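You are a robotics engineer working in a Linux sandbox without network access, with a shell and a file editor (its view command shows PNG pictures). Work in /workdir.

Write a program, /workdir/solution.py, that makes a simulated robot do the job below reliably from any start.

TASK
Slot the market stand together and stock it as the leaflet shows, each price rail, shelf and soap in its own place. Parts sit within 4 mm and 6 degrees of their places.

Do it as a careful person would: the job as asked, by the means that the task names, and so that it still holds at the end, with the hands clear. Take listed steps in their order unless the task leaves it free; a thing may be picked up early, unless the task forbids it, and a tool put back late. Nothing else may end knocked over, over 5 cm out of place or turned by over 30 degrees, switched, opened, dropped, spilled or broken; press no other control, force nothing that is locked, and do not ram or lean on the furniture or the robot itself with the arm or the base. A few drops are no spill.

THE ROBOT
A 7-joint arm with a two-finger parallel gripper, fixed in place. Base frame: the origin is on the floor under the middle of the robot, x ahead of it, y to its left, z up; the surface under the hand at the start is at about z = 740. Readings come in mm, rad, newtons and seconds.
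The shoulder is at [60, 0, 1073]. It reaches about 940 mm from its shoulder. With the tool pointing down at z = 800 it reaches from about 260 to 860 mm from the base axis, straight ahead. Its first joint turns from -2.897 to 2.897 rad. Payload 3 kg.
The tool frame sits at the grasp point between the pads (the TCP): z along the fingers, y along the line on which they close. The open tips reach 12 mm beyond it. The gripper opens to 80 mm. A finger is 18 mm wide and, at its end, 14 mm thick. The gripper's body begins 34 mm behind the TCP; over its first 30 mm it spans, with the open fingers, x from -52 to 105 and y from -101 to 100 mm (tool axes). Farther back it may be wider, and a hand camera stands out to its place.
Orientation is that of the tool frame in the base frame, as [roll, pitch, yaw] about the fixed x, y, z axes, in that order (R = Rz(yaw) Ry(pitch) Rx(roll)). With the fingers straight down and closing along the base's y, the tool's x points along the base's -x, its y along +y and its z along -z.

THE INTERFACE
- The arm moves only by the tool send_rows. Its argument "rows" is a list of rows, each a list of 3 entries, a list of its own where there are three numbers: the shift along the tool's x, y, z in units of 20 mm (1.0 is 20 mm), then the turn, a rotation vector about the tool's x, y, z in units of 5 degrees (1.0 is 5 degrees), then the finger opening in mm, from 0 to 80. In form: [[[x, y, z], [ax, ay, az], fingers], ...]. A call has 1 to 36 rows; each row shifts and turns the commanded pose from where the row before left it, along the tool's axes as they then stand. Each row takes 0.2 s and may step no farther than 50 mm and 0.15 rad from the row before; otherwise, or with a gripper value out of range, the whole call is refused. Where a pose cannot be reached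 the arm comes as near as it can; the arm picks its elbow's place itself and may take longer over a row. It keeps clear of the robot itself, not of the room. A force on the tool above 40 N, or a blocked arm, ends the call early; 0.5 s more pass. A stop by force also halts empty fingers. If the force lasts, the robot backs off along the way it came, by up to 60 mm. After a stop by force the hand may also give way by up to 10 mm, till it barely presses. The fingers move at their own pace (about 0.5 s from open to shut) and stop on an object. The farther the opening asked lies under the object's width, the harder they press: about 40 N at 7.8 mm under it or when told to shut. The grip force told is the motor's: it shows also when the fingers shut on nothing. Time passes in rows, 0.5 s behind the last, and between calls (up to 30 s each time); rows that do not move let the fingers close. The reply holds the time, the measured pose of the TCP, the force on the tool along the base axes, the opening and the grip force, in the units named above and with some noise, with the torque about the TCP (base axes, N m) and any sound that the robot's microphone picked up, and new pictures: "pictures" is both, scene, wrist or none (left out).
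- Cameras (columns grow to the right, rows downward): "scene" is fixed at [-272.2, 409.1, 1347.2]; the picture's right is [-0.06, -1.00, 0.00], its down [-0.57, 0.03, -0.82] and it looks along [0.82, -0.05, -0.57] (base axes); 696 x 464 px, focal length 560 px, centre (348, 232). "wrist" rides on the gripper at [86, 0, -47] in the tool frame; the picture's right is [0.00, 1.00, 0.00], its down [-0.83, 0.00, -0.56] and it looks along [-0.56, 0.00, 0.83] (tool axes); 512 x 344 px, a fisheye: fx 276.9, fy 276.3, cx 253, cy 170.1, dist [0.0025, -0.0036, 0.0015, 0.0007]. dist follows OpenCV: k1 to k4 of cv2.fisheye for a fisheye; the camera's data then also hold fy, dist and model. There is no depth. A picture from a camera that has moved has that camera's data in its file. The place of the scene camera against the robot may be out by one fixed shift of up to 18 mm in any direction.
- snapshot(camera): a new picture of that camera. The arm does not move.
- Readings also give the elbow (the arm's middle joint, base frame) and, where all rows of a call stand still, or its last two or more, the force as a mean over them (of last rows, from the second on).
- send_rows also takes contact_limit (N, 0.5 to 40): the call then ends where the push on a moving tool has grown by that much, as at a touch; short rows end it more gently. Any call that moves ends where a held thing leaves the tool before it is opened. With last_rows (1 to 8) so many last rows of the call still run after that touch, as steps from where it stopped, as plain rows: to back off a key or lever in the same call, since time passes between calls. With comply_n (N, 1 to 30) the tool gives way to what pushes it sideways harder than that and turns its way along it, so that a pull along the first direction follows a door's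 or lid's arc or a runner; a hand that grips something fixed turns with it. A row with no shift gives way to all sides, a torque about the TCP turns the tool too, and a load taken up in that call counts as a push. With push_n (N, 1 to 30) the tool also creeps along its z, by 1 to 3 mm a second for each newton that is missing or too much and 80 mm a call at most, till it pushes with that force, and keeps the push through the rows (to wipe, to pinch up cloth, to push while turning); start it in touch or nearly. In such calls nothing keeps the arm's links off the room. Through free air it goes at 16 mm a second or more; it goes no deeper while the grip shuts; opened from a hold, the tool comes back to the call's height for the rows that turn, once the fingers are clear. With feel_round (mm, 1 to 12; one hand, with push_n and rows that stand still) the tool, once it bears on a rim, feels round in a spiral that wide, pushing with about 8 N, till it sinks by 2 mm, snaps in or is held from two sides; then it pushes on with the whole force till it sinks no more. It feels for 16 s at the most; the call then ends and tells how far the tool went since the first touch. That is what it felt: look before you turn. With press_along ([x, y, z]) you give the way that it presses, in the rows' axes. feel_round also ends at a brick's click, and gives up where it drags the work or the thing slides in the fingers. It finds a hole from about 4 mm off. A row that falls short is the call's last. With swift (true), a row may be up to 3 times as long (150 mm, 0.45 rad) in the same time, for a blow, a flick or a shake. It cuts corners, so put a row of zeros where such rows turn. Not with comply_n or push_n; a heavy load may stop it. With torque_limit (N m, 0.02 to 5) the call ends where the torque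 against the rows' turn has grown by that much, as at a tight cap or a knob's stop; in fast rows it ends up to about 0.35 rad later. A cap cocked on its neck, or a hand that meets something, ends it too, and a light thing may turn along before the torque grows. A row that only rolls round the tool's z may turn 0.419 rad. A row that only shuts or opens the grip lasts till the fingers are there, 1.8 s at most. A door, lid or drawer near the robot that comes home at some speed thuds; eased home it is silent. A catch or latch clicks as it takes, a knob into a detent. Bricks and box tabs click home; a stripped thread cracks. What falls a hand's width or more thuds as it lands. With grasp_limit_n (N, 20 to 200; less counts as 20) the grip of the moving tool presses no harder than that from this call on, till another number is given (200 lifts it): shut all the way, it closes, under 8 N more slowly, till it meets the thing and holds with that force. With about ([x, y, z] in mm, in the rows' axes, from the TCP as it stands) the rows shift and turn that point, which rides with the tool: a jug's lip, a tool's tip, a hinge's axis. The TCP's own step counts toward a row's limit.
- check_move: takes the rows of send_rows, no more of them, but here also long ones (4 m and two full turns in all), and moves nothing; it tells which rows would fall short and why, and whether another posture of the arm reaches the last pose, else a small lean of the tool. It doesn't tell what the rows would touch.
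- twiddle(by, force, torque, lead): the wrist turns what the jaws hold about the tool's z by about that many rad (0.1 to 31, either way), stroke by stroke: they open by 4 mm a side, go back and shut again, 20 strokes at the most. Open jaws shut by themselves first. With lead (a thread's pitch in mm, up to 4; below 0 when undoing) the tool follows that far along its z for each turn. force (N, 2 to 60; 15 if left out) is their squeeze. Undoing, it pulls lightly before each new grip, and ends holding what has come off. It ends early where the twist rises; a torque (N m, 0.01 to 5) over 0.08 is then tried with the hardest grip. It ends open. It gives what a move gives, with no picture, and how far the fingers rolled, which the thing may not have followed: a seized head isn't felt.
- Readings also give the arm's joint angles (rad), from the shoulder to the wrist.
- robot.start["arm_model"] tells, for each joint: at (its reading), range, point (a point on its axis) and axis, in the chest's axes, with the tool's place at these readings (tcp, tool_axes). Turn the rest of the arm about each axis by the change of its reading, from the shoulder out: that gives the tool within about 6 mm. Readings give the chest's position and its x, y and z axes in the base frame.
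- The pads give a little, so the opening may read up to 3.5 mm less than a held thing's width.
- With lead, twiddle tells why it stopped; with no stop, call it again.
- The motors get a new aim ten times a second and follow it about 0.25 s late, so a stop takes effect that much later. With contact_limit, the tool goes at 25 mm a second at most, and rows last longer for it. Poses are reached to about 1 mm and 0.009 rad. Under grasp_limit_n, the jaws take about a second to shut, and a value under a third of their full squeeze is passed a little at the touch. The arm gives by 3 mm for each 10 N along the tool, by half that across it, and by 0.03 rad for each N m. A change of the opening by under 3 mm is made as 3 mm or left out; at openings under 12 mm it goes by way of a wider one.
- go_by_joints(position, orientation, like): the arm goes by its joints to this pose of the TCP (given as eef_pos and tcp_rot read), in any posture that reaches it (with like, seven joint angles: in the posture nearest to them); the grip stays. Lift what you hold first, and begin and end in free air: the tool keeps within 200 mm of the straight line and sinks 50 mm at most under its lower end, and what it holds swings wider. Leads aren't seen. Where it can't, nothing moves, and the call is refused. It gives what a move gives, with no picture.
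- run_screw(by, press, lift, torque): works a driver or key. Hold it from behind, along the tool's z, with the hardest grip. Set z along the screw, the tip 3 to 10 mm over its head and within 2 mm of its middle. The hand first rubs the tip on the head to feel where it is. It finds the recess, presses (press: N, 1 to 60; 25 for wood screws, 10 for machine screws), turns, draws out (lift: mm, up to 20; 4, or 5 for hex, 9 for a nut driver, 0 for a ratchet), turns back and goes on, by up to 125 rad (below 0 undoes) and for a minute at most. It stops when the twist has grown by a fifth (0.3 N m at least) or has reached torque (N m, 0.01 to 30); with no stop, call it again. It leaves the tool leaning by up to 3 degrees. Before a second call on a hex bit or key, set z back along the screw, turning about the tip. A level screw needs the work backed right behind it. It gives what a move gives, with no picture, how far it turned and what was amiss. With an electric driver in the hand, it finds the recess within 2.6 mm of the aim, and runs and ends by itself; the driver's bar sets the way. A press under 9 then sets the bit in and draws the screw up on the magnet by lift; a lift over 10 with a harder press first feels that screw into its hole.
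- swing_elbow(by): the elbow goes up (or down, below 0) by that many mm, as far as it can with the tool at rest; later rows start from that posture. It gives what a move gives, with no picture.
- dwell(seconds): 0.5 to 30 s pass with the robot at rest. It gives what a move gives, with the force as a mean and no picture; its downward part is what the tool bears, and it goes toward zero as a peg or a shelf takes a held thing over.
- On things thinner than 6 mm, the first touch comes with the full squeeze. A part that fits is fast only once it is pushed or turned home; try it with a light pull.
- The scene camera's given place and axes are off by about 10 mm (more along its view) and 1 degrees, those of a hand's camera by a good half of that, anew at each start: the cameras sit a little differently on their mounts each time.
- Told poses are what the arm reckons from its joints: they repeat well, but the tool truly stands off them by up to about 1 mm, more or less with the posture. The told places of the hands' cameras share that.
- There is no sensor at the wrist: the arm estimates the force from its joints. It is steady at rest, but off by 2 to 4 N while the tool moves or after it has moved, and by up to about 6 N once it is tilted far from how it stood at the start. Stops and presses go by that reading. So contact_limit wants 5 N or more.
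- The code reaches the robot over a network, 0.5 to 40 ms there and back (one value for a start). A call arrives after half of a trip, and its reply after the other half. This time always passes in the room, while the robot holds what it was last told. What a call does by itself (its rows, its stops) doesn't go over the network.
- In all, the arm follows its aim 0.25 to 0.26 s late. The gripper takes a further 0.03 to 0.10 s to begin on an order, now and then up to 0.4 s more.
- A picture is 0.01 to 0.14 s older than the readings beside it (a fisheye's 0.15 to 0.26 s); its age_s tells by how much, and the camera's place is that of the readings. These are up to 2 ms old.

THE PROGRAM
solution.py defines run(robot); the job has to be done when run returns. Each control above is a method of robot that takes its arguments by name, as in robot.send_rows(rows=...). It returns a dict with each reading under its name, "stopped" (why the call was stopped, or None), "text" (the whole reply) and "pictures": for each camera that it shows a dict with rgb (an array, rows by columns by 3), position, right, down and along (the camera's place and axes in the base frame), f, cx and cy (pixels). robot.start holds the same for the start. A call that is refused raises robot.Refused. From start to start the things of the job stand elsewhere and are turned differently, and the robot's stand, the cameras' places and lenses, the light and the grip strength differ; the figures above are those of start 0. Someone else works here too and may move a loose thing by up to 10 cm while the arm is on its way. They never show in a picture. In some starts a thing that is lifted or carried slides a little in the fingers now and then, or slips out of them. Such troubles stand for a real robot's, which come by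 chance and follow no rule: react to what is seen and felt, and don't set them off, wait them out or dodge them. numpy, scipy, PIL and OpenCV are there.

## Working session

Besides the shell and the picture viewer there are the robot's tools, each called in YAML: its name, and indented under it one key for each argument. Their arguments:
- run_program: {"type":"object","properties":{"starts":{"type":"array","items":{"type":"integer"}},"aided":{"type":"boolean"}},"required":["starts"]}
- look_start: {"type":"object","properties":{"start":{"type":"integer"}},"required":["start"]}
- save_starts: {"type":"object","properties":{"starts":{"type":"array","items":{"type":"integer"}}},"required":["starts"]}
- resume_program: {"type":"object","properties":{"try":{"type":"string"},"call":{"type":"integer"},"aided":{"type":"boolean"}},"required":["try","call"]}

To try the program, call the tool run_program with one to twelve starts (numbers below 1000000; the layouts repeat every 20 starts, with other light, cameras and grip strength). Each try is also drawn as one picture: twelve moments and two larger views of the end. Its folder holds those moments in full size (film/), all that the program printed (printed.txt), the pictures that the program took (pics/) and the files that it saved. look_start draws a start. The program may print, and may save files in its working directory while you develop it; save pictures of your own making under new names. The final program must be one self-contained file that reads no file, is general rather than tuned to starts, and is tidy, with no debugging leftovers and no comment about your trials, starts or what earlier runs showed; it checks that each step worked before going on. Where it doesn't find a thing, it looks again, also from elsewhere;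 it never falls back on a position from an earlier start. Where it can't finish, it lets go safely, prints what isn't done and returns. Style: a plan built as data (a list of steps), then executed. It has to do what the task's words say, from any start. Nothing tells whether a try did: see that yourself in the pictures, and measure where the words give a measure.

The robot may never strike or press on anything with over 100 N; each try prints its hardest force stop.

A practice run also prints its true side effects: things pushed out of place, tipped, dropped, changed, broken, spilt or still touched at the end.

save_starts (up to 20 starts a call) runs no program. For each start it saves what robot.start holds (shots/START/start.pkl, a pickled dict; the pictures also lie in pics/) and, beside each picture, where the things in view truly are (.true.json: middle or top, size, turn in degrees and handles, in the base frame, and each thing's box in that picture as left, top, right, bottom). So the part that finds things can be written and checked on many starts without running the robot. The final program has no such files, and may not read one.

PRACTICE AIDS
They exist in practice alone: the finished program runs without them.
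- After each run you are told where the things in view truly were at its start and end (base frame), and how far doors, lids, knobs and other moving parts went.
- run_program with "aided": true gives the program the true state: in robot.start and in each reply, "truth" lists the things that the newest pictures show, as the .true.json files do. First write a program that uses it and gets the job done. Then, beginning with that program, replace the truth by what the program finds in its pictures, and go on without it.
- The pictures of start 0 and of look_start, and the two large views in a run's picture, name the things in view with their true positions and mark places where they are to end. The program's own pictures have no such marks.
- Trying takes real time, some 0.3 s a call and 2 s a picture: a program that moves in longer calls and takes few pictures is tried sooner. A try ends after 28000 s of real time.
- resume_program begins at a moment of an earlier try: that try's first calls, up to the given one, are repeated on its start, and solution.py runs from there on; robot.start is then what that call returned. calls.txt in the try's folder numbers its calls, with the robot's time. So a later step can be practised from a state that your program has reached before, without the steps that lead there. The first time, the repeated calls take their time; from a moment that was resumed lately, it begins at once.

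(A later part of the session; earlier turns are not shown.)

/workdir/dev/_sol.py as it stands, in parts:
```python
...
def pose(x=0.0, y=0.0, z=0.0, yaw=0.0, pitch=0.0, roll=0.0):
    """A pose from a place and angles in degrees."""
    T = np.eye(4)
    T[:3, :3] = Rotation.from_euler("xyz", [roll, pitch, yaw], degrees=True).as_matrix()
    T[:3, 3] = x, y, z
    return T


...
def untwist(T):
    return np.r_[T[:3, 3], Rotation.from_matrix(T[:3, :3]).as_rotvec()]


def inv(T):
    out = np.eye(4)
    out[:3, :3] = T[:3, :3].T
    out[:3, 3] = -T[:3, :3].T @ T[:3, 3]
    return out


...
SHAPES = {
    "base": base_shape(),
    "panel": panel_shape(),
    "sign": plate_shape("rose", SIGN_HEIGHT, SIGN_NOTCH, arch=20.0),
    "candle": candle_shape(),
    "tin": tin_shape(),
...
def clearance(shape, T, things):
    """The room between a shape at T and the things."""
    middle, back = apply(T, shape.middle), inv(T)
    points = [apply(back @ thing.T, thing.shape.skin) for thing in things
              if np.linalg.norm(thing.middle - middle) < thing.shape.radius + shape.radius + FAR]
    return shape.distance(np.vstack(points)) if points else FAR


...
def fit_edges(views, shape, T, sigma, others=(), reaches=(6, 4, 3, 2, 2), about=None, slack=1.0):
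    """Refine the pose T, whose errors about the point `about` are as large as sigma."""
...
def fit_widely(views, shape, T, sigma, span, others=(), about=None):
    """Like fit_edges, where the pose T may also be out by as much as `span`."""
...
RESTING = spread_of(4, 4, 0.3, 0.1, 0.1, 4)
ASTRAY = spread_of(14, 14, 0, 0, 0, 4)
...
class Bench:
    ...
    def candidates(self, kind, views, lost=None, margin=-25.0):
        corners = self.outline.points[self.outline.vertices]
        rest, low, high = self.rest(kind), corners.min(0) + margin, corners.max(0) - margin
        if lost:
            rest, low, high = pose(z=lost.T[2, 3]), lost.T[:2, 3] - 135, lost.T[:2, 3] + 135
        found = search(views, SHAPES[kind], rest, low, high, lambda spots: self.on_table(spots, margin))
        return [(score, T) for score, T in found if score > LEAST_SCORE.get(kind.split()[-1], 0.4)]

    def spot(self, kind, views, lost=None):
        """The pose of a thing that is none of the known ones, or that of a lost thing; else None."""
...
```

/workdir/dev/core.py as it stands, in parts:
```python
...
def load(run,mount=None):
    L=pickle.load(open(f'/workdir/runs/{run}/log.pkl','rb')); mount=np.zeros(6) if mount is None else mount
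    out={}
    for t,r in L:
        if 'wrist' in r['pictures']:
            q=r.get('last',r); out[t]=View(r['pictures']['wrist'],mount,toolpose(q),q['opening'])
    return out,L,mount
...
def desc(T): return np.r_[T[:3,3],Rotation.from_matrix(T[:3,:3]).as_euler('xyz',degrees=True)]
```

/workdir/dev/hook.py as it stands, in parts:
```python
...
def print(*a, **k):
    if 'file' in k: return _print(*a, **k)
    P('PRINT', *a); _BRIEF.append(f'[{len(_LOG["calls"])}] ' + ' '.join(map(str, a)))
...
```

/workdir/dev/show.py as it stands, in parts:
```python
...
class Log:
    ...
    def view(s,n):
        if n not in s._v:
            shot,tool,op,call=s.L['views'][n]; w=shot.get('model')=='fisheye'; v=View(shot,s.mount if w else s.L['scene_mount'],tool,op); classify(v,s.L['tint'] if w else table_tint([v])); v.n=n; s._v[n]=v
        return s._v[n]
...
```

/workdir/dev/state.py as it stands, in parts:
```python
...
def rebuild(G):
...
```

View /workdir/v/show.png

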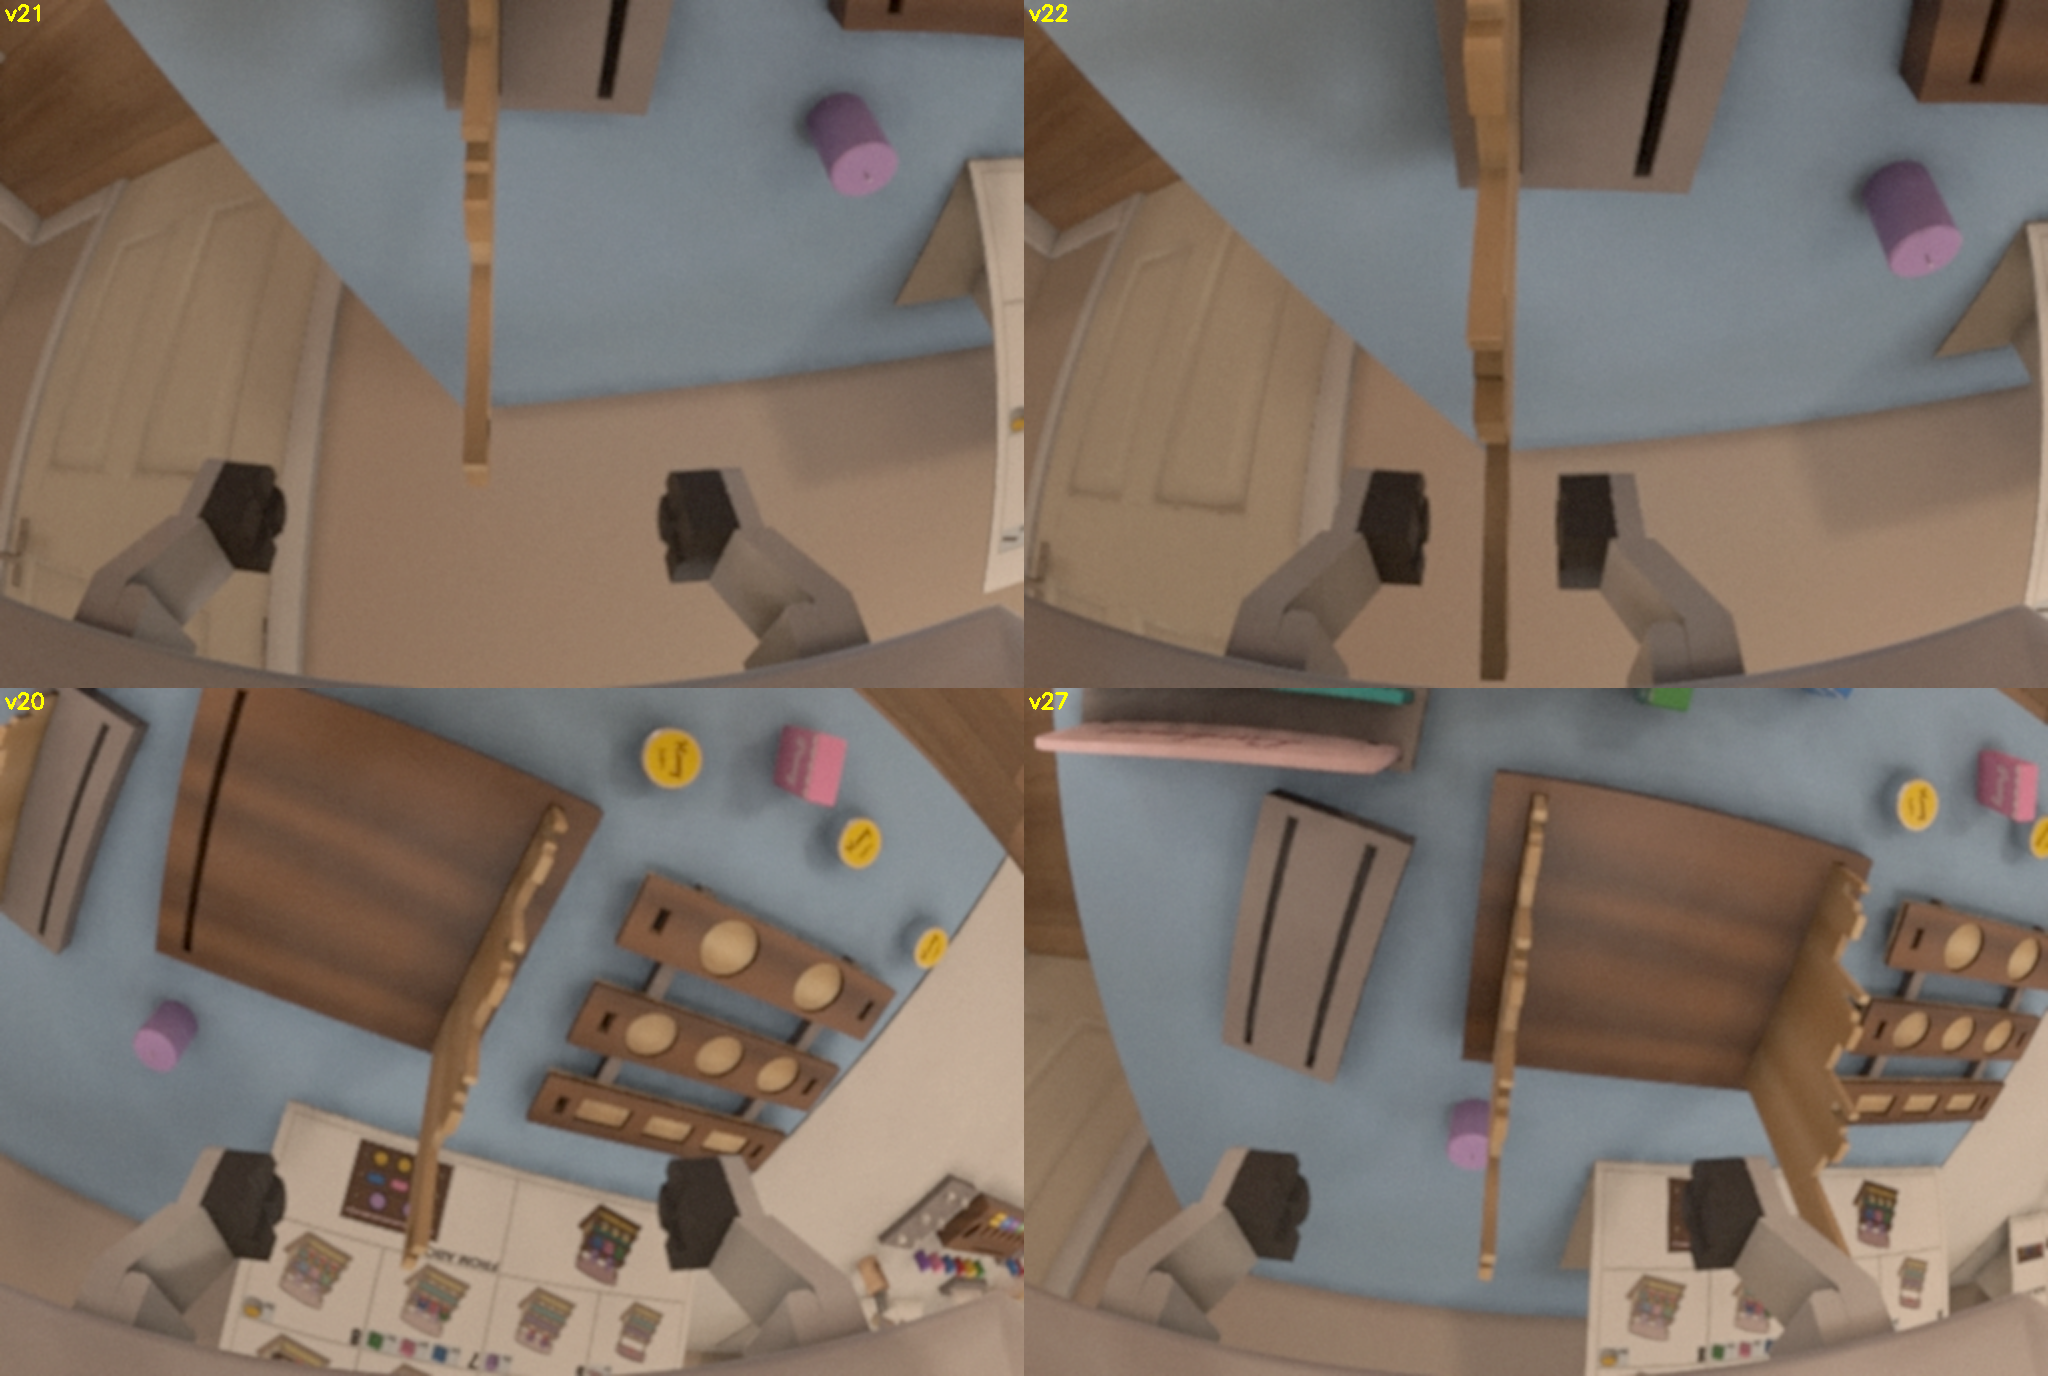

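```bash
cd /workdir; ls shots shots/0 shots/0/pics; python - <<'E'
import json,glob
for f in sorted(glob.glob('/workdir/shots/0/pics/*.true.json')):
    d=json.load(open(f)); print(f); 
    for t in (d if isinstance(d,list) else d.get('things',d)): print('  ',json.dumps(t)[:260])
E
grep -l "true.json" dev/*.py
```

```text
shots:
0
1
10
11
12
13
14
15
16
17
18
19
2
3
4
5
6
7
8
9

shots/0:
pics
start.pkl

shots/0/pics:
000_scene.json
000_scene.png
000_scene.true.json
000_wrist.json
000_wrist.png
000_wrist.true.json
/workdir/shots/0/pics/000_scene.true.json
   {"name": "stand base", "centre": [605.0, 392.0, 750.0], "size": [244.0, 200.0, 20.0], "yaw": -45.0, "tilt": 0, "foot_top_z": [740.0, 760.0], "box": [257, 185, 423, 289]}
   {"name": "stepped side panel", "centre": [782.0, 270.0, 839.0], "size": [6.0, 180.0, 191.0], "yaw": -61.0, "tilt": 0, "foot_top_z": [744.0, 935.0], "box": [370, 143, 423, 198]}
   {"name": "stepped side panel", "centre": [808.0, 224.0, 839.0], "size": [6.0, 180.0, 191.0], "yaw": -61.0, "tilt": 0, "foot_top_z": [744.0, 935.0], "box": [392, 82, 443, 190]}
   {"name": "price rail", "centre": [676.0, 65.0, 761.0], "size": [224.0, 6.0, 34.0], "yaw": -51.0, "tilt": 0, "foot_top_z": [744.0, 778.0], "box": [467, 174, 536, 226]}
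   {"name": "price rail", "centre": [701.0, 86.0, 761.0], "size": [224.0, 6.0, 34.0], "yaw": -51.0, "tilt": 0, "foot_top_z": [744.0, 778.0], "box": [453, 169, 522, 219]}
   {"name": "price rail", "centre": [650.0, 44.0, 761.0], "size": [224.0, 6.0, 34.0], "yaw": -51.0, "tilt": 0, "foot_top_z": [744.0, 778.0], "box": [481, 180, 550, 233]}
   {"name": "arched sign", "centre": [727.0, 107.0, 784.0], "size": [224.0, 6.0, 80.0], "yaw": -51.0, "tilt": 0, "foot_top_z": [744.0, 824.0], "box": [440, 151, 511, 212]}
   {"name": "tin shelf", "centre": [412.0, 606.0, 758.0], "size": [230.0, 50.0, 9.0], "yaw": -40.0, "tilt": 0, "foot_top_z": [754.0, 763.0], "box": [140, 257, 273, 353]}
   {"name": "soap shelf", "centre": [463.0, 668.0, 758.0], "size": [230.0, 50.0, 9.0], "yaw": -40.0, "tilt": 0, "foot_top_z": [754.0, 763.0], "box": [107, 242, 240, 330]}
   {"name": "candle shelf", "centre": [361.0, 545.0, 758.0], "size": [230.0, 50.0, 9.0], "yaw": -40.0, "tilt": 0, "foot_top_z": [754.0, 763.0], "box": [176, 274, 310, 379]}
   {"name": "balm tin", "centre": [222.0, 569.0, 751.0], "size": [36.0, 36.0, 22.0], "yaw": -122.0, "tilt": 0, "foot_top_z": [740.0, 762.0], "box": [205, 384, 235, 416]}
   {"name": "guest soap", "centre": [513.0, 241.0, 763.0], "size": [40.0, 20.0, 46.0], "yaw": 46.0, "tilt": 0, "foot_top_z": [740.0, 786.0], "box": [418, 234, 444, 268]}
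   {"name": "balm tin", "centre": [288.0, 470.0, 751.0], "size": [36.0, 36.0, 22.0], "yaw": -145.0, "tilt": 0, "foot_top_z": [740.0, 762.0], "box": [285, 344, 311, 373]}
   {"name": "guest soap", "centre": [321.0, 410.0, 763.0], "size": [40.0, 20.0, 46.0], "yaw": -113.0, "tilt": 0, "foot_top_z": [740.0, 786.0], "box": [324, 316, 354, 353]}
   {"name": "balm tin", "centre": [402.0, 388.0, 751.0], "size": [36.0, 36.0, 22.0], "yaw": 75.0, "tilt": 0, "foot_top_z": [740.0, 762.0], "box": [339, 290, 362, 315]}
   {"name": "guest soap", "centre": [437.0, 275.0, 763.0], "size": [40.0, 20.0, 46.0], "yaw": 119.0, "tilt": 0, "foot_top_z": [740.0, 786.0], "box": [405, 262, 432, 297]}
/workdir/shots/0/pics/000_wrist.true.json
   {"name": "stand base", "centre": [605.0, 392.0, 750.0], "size": [244.0, 200.0, 20.0], "yaw": -45.0, "tilt": 0, "foot_top_z": [740.0, 760.0], "box": [136, 138, 318, 278]}
   {"name": "stepped side panel", "centre": [782.0, 270.0, 839.0], "size": [6.0, 180.0, 191.0], "yaw": -61.0, "tilt": 0, "foot_top_z": [744.0, 935.0], "box": [137, 256, 202, 343]}
   {"name": "stepped side panel", "centre": [808.0, 224.0, 839.0], "size": [6.0, 180.0, 191.0], "yaw": -61.0, "tilt": 0, "foot_top_z": [744.0, 935.0], "box": [129, 269, 175, 341]}
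   {"name": "price rail", "centre": [676.0, 65.0, 761.0], "size": [224.0, 6.0, 34.0], "yaw": -51.0, "tilt": 0, "foot_top_z": [744.0, 778.0], "box": [50, 213, 104, 271]}
   {"name": "price rail", "centre": [701.0, 86.0, 761.0], "size": [224.0, 6.0, 34.0], "yaw": -51.0, "tilt": 0, "foot_top_z": [744.0, 778.0], "box": [60, 222, 117, 279]}
   {"name": "price rail", "centre": [650.0, 44.0, 761.0], "size": [224.0, 6.0, 34.0], "yaw": -51.0, "tilt": 0, "foot_top_z": [744.0, 778.0], "box": [39, 203, 90, 263]}
   {"name": "arched sign", "centre": [727.0, 107.0, 784.0], "size": [224.0, 6.0, 80.0], "yaw": -51.0, "tilt": 0, "foot_top_z": [744.0, 824.0]}
   {"name": "tin shelf", "centre": [412.0, 606.0, 758.0], "size": [230.0, 50.0, 9.0], "yaw": -40.0, "tilt": 0, "foot_top_z": [754.0, 763.0], "box": [299, 39, 449, 188]}
   {"name": "soap shelf", "centre": [463.0, 668.0, 758.0], "size": [230.0, 50.0, 9.0], "yaw": -40.0, "tilt": 0, "foot_top_z": [754.0, 763.0], "box": [336, 84, 465, 213]}
   {"name": "candle shelf", "centre": [361.0, 545.0, 758.0], "size": [230.0, 50.0, 9.0], "yaw": -40.0, "tilt": 0, "foot_top_z": [754.0, 763.0], "box": [260, -6, 427, 159]}
   {"name": "balm tin", "centre": [222.0, 569.0, 751.0], "size": [36.0, 36.0, 22.0], "yaw": -122.0, "tilt": 0, "foot_top_z": [740.0, 762.0], "box": [345, -43, 390, -5]}
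   {"name": "guest soap", "centre": [513.0, 241.0, 763.0], "size": [40.0, 20.0, 46.0], "yaw": 46.0, "tilt": 0, "foot_top_z": [740.0, 786.0], "box": [105, 165, 140, 203]}
   {"name": "balm tin", "centre": [288.0, 470.0, 751.0], "size": [36.0, 36.0, 22.0], "yaw": -145.0, "tilt": 0, "foot_top_z": [740.0, 762.0], "box": [263, 5, 298, 37]}
   {"name": "guest soap", "centre": [321.0, 410.0, 763.0], "size": [40.0, 20.0, 46.0], "yaw": -113.0, "tilt": 0, "foot_top_z": [740.0, 786.0], "box": [203, 32, 246, 67]}
   {"name": "balm tin", "centre": [402.0, 388.0, 751.0], "size": [36.0, 36.0, 22.0], "yaw": 75.0, "tilt": 0, "foot_top_z": [740.0, 762.0], "box": [197, 94, 226, 127]}
   {"name": "guest soap", "centre": [437.0, 275.0, 763.0], "size": [40.0, 20.0, 46.0], "yaw": 119.0, "tilt": 0, "foot_top_z": [740.0, 786.0], "box": [113, 121, 151, 159]}
dev/t15.py
dev/t20.py
dev/t7.py
```

```bash
cd /workdir; cat > dev/t23.py <<'E'
from state import *
G=Log('010_start5')
for n,f in enumerate(G.L['fits']):
    if not f['hand'] and f['name']!='stand' and abs(f['sigma'][0]-3)<1e-6:
        f,shape,views,others=G.fit(n)
        a=fit_edges(views,shape,f['T0'],f['sigma'],others)
        b=fit_edges(views,shape,f['T0'],f['sigma'],others,reaches=(2,2,2))
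        out=f"{n} {f['name']} free {a.share:.2f} {a.merit:.0f} | near {b.share:.2f} {b.merit:.0f} {desc(inv(f['T0'])@b.T).round(1)}"
        # wrong hypotheses: what if the thing were expected 6 mm lower, or tilted
        for D in (pose(z=-6),pose(z=-4,pitch=2),pose(y=5),pose(x=5)):
            T=f['T0']@D
            a=fit_edges(views,shape,T,f['sigma'],others); b=fit_edges(views,shape,T,f['sigma'],others,reaches=(2,2,2))
            c=max(a,b,key=lambda q:q.merit); off=untwist(inv(T)@c.T)
            out+=f" || {b.share:.2f} {c.share:.2f} {np.linalg.norm(off[:3]):.1f}"
        print(out)
E
cd dev; python t23.py
cat > t24.py <<'E'
from state import *
G=Log('010_start0'); b=rebuild(G)
for n in range(1,14):
    v=[G.view(n)]
    for s,T in b.candidates('candle',v):
        fit=fit_widely(v,SHAPES['candle'],T,RESTING,ASTRAY*0,[t for t in b.things if t.kind!='candle'])
        print(n,round(s,2),desc(fit.T)[:3],round(fit.share,2),fit.count)
E
python t24.py
```

```text
9 panel free 0.94 352 | near 0.94 353 [ 0.2 -0.2  0.5 -0.1  0.   0.1] || 0.81 0.93 6.4 || 0.48 0.53 5.4 || 0.72 0.92 5.1 || 0.49 0.49 1.1
18 panel free 0.90 226 | near 0.90 225 [ 0.  -0.1  0.8 -0.   0.1 -0.1] || 0.79 0.89 6.6 || 0.52 0.89 4.7 || 0.79 0.79 2.3 || 0.51 0.66 1.6
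30 tin rail free 1.00 243 | near 1.00 243 [0.  0.3 0.2 0.6 0.  0.1] || 0.67 1.00 5.3 || 0.62 1.00 3.7 || 0.59 0.64 4.7 || 0.84 1.00 5.0
39 soap rail free 0.99 241 | near 0.99 242 [-0.3  0.1  0.1  0.6  0.2  0.2] || 0.49 0.75 8.1 || 0.56 0.99 3.5 || 0.46 0.68 4.9 || 0.83 0.99 5.2
48 candle rail free 0.99 237 | near 0.98 236 [-0.2  1.2 -0.6  0.7  0.4  0.2] || 0.54 0.75 4.1 || 0.55 0.55 4.8 || 0.37 0.61 4.0 || 0.83 0.99 5.4
57 tin shelf free 0.73 167 | near 0.89 304 [-0.1  0.2 -0.2 -0.4  0.4  0.5] || 0.53 0.74 5.4 || 0.76 0.76 3.8 || 0.55 0.77 1.2 || 0.90 0.90 5.1
66 tin shelf free 0.91 317 | near 0.91 317 [-0.4 -0.4 -0.  -0.4  0.4  0.3] || 0.62 0.73 5.5 || 0.81 0.81 3.8 || 0.57 0.78 1.8 || 0.84 0.91 5.4
75 soap shelf free 0.68 107 | near 0.86 248 [-0.3  0.2 -0.1 -0.9  0.4  0.3] || 0.44 0.69 5.5 || 0.58 0.69 3.6 || 0.47 0.80 4.2 || 0.69 0.69 1.2
84 candle shelf free 0.76 177 | near 0.95 321 [-0.1  0.3  0.2  0.1  0.2  0.3] || 0.46 0.75 5.5 || 0.63 0.76 3.5 || 0.52 0.95 4.6 || 0.88 0.88 4.9
93 candle shelf free 0.77 186 | near 0.96 330 [-0.2  0.4  0.2 -0.1  0.2  0.2] || 0.47 0.77 5.5 || 0.69 0.78 3.6 || 0.60 0.96 4.6 || 0.87 0.87 5.0
102 candle shelf free 0.76 180 | near 0.94 320 [-0.1  0.3  0.1  0.   0.3  0.4] || 0.47 0.77 5.6 || 0.66 0.78 3.6 || 0.60 0.95 4.7 || 0.94 0.94 5.1
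111 candle shelf free 0.79 194 | near 0.96 329 [-0.1  0.3  0.2 -0.1  0.3  0.3] || 0.53 0.78 5.6 || 0.68 0.79 3.6 || 0.53 0.95 4.6 || 0.86 0.86 4.8
120 candle shelf free 0.96 330 | near 0.96 328 [ 0.8 -0.1  0.1  0.   0.3  0.3] || 0.51 0.76 5.5 || 0.69 0.76 3.6 || 0.55 0.95 5.1 || 0.95 0.96 4.2
1 0.87 [545.26 191.26 740.56] 0.95 69
1 0.77 [545.61 191.   740.49] 0.95 69
1 0.76 [813.3  438.06 740.6 ] 0.92 12
1 0.74 [803.19 438.   740.6 ] 1.0 20
1 0.69 [789.96 438.04 740.61] 0.79 22
1 0.65 [544.91 191.55 740.65] 0.95 69
2 0.95 [545.3  191.22 740.56] 0.88 69
2 0.87 [800.65 437.97 740.59] 0.86 61
2 0.82 [545.26 191.27 740.58] 0.9 70
2 0.73 [801.4  438.31 740.52] 0.86 60
2 0.71 [800.14 437.74 740.65] 0.88 63
2 0.68 [801.43 438.26 740.51] 0.86 59
3 1.0 [544.68 190.63 740.55] 0.74 55
3 0.89 [544.71 190.66 740.55] 0.74 55
3 0.81 [800.2  438.94 740.58] 1.0 32
3 0.79 [800.4  439.39 740.54] 1.0 32
3 0.74 [544.67 190.72 740.54] 0.74 55
3 0.58 [799.3  438.12 740.68] 1.0 34
4 0.67 [546.15 190.1  740.58] 1.0 44
4 0.65 [546.1  189.86 740.54] 1.0 44
4 0.54 [544.43 221.67 740.58] 0.48 26
5 0.96 [545.14 191.16 740.51] 0.85 67
5 0.79 [801.34 437.68 740.59] 0.98 48
5 0.76 [545.1  191.19 740.54] 0.85 67
5 0.75 [551.57 185.46 740.6 ] 0.38 30
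5 0.68 [802.68 438.33 740.47] 0.98 47
5 0.65 [800.36 437.19 740.69] 1.0 48
6 0.95 [799.49 438.52 740.57] 0.88 52
6 0.93 [544.69 190.31 740.52] 0.69 55
6 0.84 [799.56 438.57 740.54] 0.88 52
6 0.84 [544.59 190.31 740.5 ] 0.68 54
6 0.78 [544.9  190.32 740.53] 0.69 55
6 0.59 [788.48 427.3  740.62] 0.44 24
7 0.94 [545.38 191.15 740.51] 0.78 61
7 0.91 [800.42 438.14 740.57] 0.82 66
7 0.75 [545.43 191.33 740.53] 0.74 58
7 0.7 [816.21 445.35 740.6 ] 0.2 16
7 0.67 [546.24 181.41 740.59] 0.38 27
7 0.66 [800.19 438.01 740.65] 0.82 66
8 0.91 [545.14 190.99 740.57] 0.97 72
8 0.79 [545.47 190.88 740.51] 0.97 72
8 0.79 [544.86 191.09 740.62] 0.97 73
8 0.7 [798.89 438.08 740.6 ] 0.98 56
8 0.67 [801.75 438.54 740.51] 0.96 55
8 0.64 [796.81 437.64 740.67] 0.96 55
9 0.93 [545.2  190.7  740.57] 0.96 76
9 0.84 [545.32 190.71 740.54] 0.96 76
9 0.8 [545.17 190.67 740.57] 0.96 76
9 0.65 [545.02 190.69 740.61] 0.96 76
10 0.96 [544.73 190.74 740.57] 0.86 67
10 0.84 [544.74 190.71 740.58] 0.86 67
10 0.84 [544.79 190.78 740.55] 0.86 67
10 0.66 [544.65 190.65 740.6 ] 0.86 67
12 0.93 [800.26 437.75 740.57] 0.83 65
12 0.82 [800.37 437.78 740.54] 0.82 64
12 0.77 [800.37 437.75 740.54] 0.81 63
12 0.72 [800.08 437.87 740.6 ] 0.83 65
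12 0.61 [800.24 438.08 740.57] 0.85 66
12 0.61 [788.54 437.37 740.61] 0.45 35
13 0.89 [800.05 437.89 740.57] 0.95 75
13 0.82 [800.12 438.04 740.53] 0.95 75
13 0.65 [799.99 437.99 740.56] 0.95 75
13 0.6 [800.09 437.75 740.6 ] 0.95 75
13 0.56 [793.27 416.08 740.59] 0.42 33
```

```bash
cd /workdir/dev; cat > t24.py <<'E'
from state import *
G=Log('010_start0'); b=rebuild(G)
print([t.kind for t in b.things])
for ns in ((1,2,3,4,5,6,7),(8,),(12,)):
    v=[G.view(n) for n in ns]
    for s,T in b.candidates('candle',v):
        fit=fit_widely(v,SHAPES['candle'],T,RESTING,ASTRAY*0,b.things)
        print(ns,round(s,2),desc(fit.T)[:3],round(fit.share,2),fit.count,clearance(SHAPES['candle'],fit.T,b.things))
    print(b.spot('candle',v))
E
python t24.py
```

```text
['base', 'panel', 'panel', 'rack', 'sign', 'rack', 'soap rail', 'rack', 'candle rail', 'rack', 'candle shelf', 'rack', 'soap shelf', 'rack', 'tin shelf', 'rack', 'green soap', 'pink soap', 'blue soap', 'candle', 'candle', 'tin', 'tin', 'tin', 'leaflet', 'tin rail', 'rack']
(1, 2, 3, 4, 5, 6, 7) 1.03 [545.8  190.01 740.6 ] 0.0 0 -1.7389761200937457
(1, 2, 3, 4, 5, 6, 7) 0.94 [544.56 191.22 740.59] 0.99 77 -0.8185379719892971
(1, 2, 3, 4, 5, 6, 7) 0.94 [800.18 437.94 740.71] 0.88 306 30.0
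(1, 2, 3, 4, 5, 6, 7) 0.85 [800.23 437.95 740.68] 0.87 305 30.0
(1, 2, 3, 4, 5, 6, 7) 0.73 [800.06 437.92 740.76] 0.88 304 30.0
(1, 2, 3, 4, 5, 6, 7) 0.7 [544.39 199.68 740.61] 0.2 19 -8.744507499830062
[[  1.     0.    -0.   544.56]
 [ -0.     1.     0.   191.22]
 [  0.    -0.     1.   740.59]
 [  0.     0.     0.     1.  ]]
(8,) 0.91 [546.96 190.13 740.59] 1.0 8 -2.638868293213495
(8,) 0.79 [546.33 191.02 740.52] 1.0 24 -1.773007541231479
(8,) 0.79 [543.65 191.48 740.62] 1.0 2 -1.7505943556523533
(8,) 0.7 [798.89 438.08 740.6 ] 0.98 56 30.0
(8,) 0.67 [801.75 438.54 740.51] 0.96 55 30.0
(8,) 0.64 [796.81 437.64 740.67] 0.96 55 30.0
[[  1.     0.    -0.   798.89]
 [ -0.     1.     0.   438.08]
 [  0.    -0.     1.   740.6 ]
 [  0.     0.     0.     1.  ]]
(12,) 0.93 [800.26 437.75 740.57] 0.83 65 30.0
(12,) 0.82 [800.37 437.78 740.54] 0.82 64 30.0
(12,) 0.77 [800.37 437.75 740.54] 0.81 63 30.0
(12,) 0.72 [800.08 437.87 740.6 ] 0.83 65 30.0
(12,) 0.61 [800.24 438.08 740.57] 0.85 66 30.0
(12,) 0.61 [788.54 437.37 740.61] 0.45 35 30.0
[[  1.     0.     0.   800.26]
 [ -0.     1.     0.   437.75]
 [ -0.    -0.     1.   740.57]
 [  0.     0.     0.     1.  ]]
```

```bash
cd /workdir/dev; cat > t24.py <<'E'
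from state import *
G=Log('010_start0'); b=rebuild(G)
tr=[t for t in b.things if t.kind=='tin rail'][0]; print(desc(tr.T))
oth=[t for t in b.things if t.kind!='tin rail' and t.kind!='panel']
for ns in ((1,2,3,4,5,6,7),(9,),(10,),(13,)):
    v=[G.view(n) for n in ns]
    for s,T in b.candidates('tin rail',v):
        fit=fit_widely(v,SHAPES['tin rail'],T,RESTING,ASTRAY,oth)
        print(ns,round(s,2),desc(T)[[0,1,5]],desc(fit.T),round(fit.share,2),fit.count,clearance(SHAPES['tin rail'],fit.T,[t for t in oth if t.kind!='rack']))
E
python t24.py; grep -n "find_kit" -A8 ../runs/010_start0/trace.txt | sed -n 10,40p
```

```text
[677.36  59.81 744.55  -0.07   0.01 -50.71]
(1, 2, 3, 4, 5, 6, 7) 0.92 [674.88  67.93 128.87] [675.1   65.09 745.22  -0.03   0.01 129.3 ] 0.91 387 26.42315850312223
(1, 2, 3, 4, 5, 6, 7) 0.9 [665.49  79.36 -49.1 ] [675.06  65.13 745.27   0.02   0.01 -50.7 ] 0.91 387 26.432414131359632
(1, 2, 3, 4, 5, 6, 7) 0.84 [683.54  57.71 -52.18] [675.25  64.95 744.94   0.01  -0.01 -50.68] 0.92 377 26.36007711061232
(1, 2, 3, 4, 5, 6, 7) 0.73 [646.93  99.21 132.23] [674.79  65.32 745.83  -0.03   0.03 129.28] 0.91 386 26.551206595981654
(1, 2, 3, 4, 5, 6, 7) 0.73 [696.66  35.66 130.81] [674.96  65.22 745.45  -0.03  -0.04 129.3 ] 0.92 386 26.45422956932565
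(1, 2, 3, 4, 5, 6, 7) 0.62 [633.67 117.26 131.37] [629.99 120.1  745.04  -0.     0.04 129.25] 0.55 251 -2.2400935318281903
(9,) 0.87 [672.39  67.54 128.89] [675.42  65.53 744.6    0.    -0.01 129.35] 0.9 114 25.80169260101173
(9,) 0.79 [683.54  57.72 126.88] [675.66  65.33 744.53   0.    -0.   129.35] 0.91 115 25.740831902158604
(9,) 0.77 [657.83  86.33 -48.29] [675.46  65.52 744.59  -0.     0.01 -50.64] 0.91 115 25.7631781650735
(9,) 0.66 [703.03  33.18 -53.48] [675.63  65.35 744.56   0.     0.02 -50.64] 0.9 114 25.732188600008673
(9,) 0.62 [639.67 108.87 -52.74] [639.15 109.96 744.59  -0.     0.   -50.71] 0.66 69 1.7412941961472042
(9,) 0.57 [720.91   8.45 -54.25] [713.49  19.05 744.61  -0.    -0.   -50.79] 0.69 86 25.904182703999584
(10,) 0.86 [674.5   66.46 129.18] [675.46  65.43 744.64   0.     0.02 129.3 ] 0.98 123 25.932855272843934
(10,) 0.75 [688.58  48.49 130.88] [675.56  65.32 744.63   0.     0.02 129.31] 0.98 123 25.91146995970975
(10,) 0.72 [656.58  87.92 127.36] [675.46  65.41 744.67   0.     0.02 129.3 ] 0.98 123 25.956576913673732
(10,) 0.67 [704.58  29.51 131.12] [675.56  65.37 744.6   -0.     0.02 129.29] 0.98 123 25.902747815705172
(10,) 0.63 [639.04 109.9  -47.51] [636.72 112.84 744.59   0.     0.   -50.59] 0.64 70 -0.1295474106206136
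(10,) 0.59 [721.15   9.97 126.26] [720.01  11.2  744.6    0.     0.   129.3 ] 0.52 70 25.81097845633738
(13,) 0.87 [675.42  64.47 128.52] [674.33  64.12 744.66   0.01   0.   129.17] 1.0 116 25.213155491010976
(13,) 0.81 [664.66  73.83 127.4 ] [674.31  64.13 744.65   0.02   0.   129.17] 1.0 116 25.20524929770384
(13,) 0.77 [687.9   49.95 -53.18] [674.34  64.1  744.66  -0.01  -0.   -50.83] 1.0 116 25.20984923681772
(13,) 0.66 [641.84 102.23 -52.94] [646.34  98.61 744.59  -0.01   0.   -50.89] 0.69 94 8.991143683990485
(13,) 0.62 [712.44  15.17 -48.96] [699.34  33.6  744.61  -0.01  -0.   -50.8 ] 0.7 88 25.36678523326774
(13,) 0.56 [625.51 124.73 -53.69] [635.64 111.79 744.6   -0.01   0.   -50.87] 0.67 78 -1.0871579059830552
--
49:[129 211s]  find_kit []
50-[135 220s]   fit#19 tin rail  [v29] share 0.58 n 128 moved [-2.  -1.3  0.  -0.   0.   0.1]
51-[135 220s]   fit#20 tin rail  [v29] share 0.59 n 129 moved [19.3 -1.4  0.   0.  -0.  -1.8]
52-[135 220s]   fit#21 tin rail  [v29] share 0.59 n 129 moved [10.   2.  -0.1 -0.   0.   1.4]
53-[135 220s]   fit#22 tin rail  [v29] share 0.60 n 131 moved [-42.7  -2.4  -0.1   0.   -0.    2.7]
54-[135 220s]   fit#23 tin rail  [v29] share 0.55 n 114 moved [29.8  1.5 -0.   0.  -0.   2.1]
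55-[138 225s]   fit#24 tin rail  [v30] share 0.68 n 148 moved [-0.8 -0.1 -0.  -0.   0.   0.4]
56-[138 225s]   fit#25 tin rail  [v30] share 0.68 n 148 moved [-16.9   3.   -0.   -0.    0.   -1.8]
57-[138 225s]   fit#26 tin rail  [v30] share 0.68 n 149 moved [-21.4   0.9  -0.    0.   -0.   -1.7]
```

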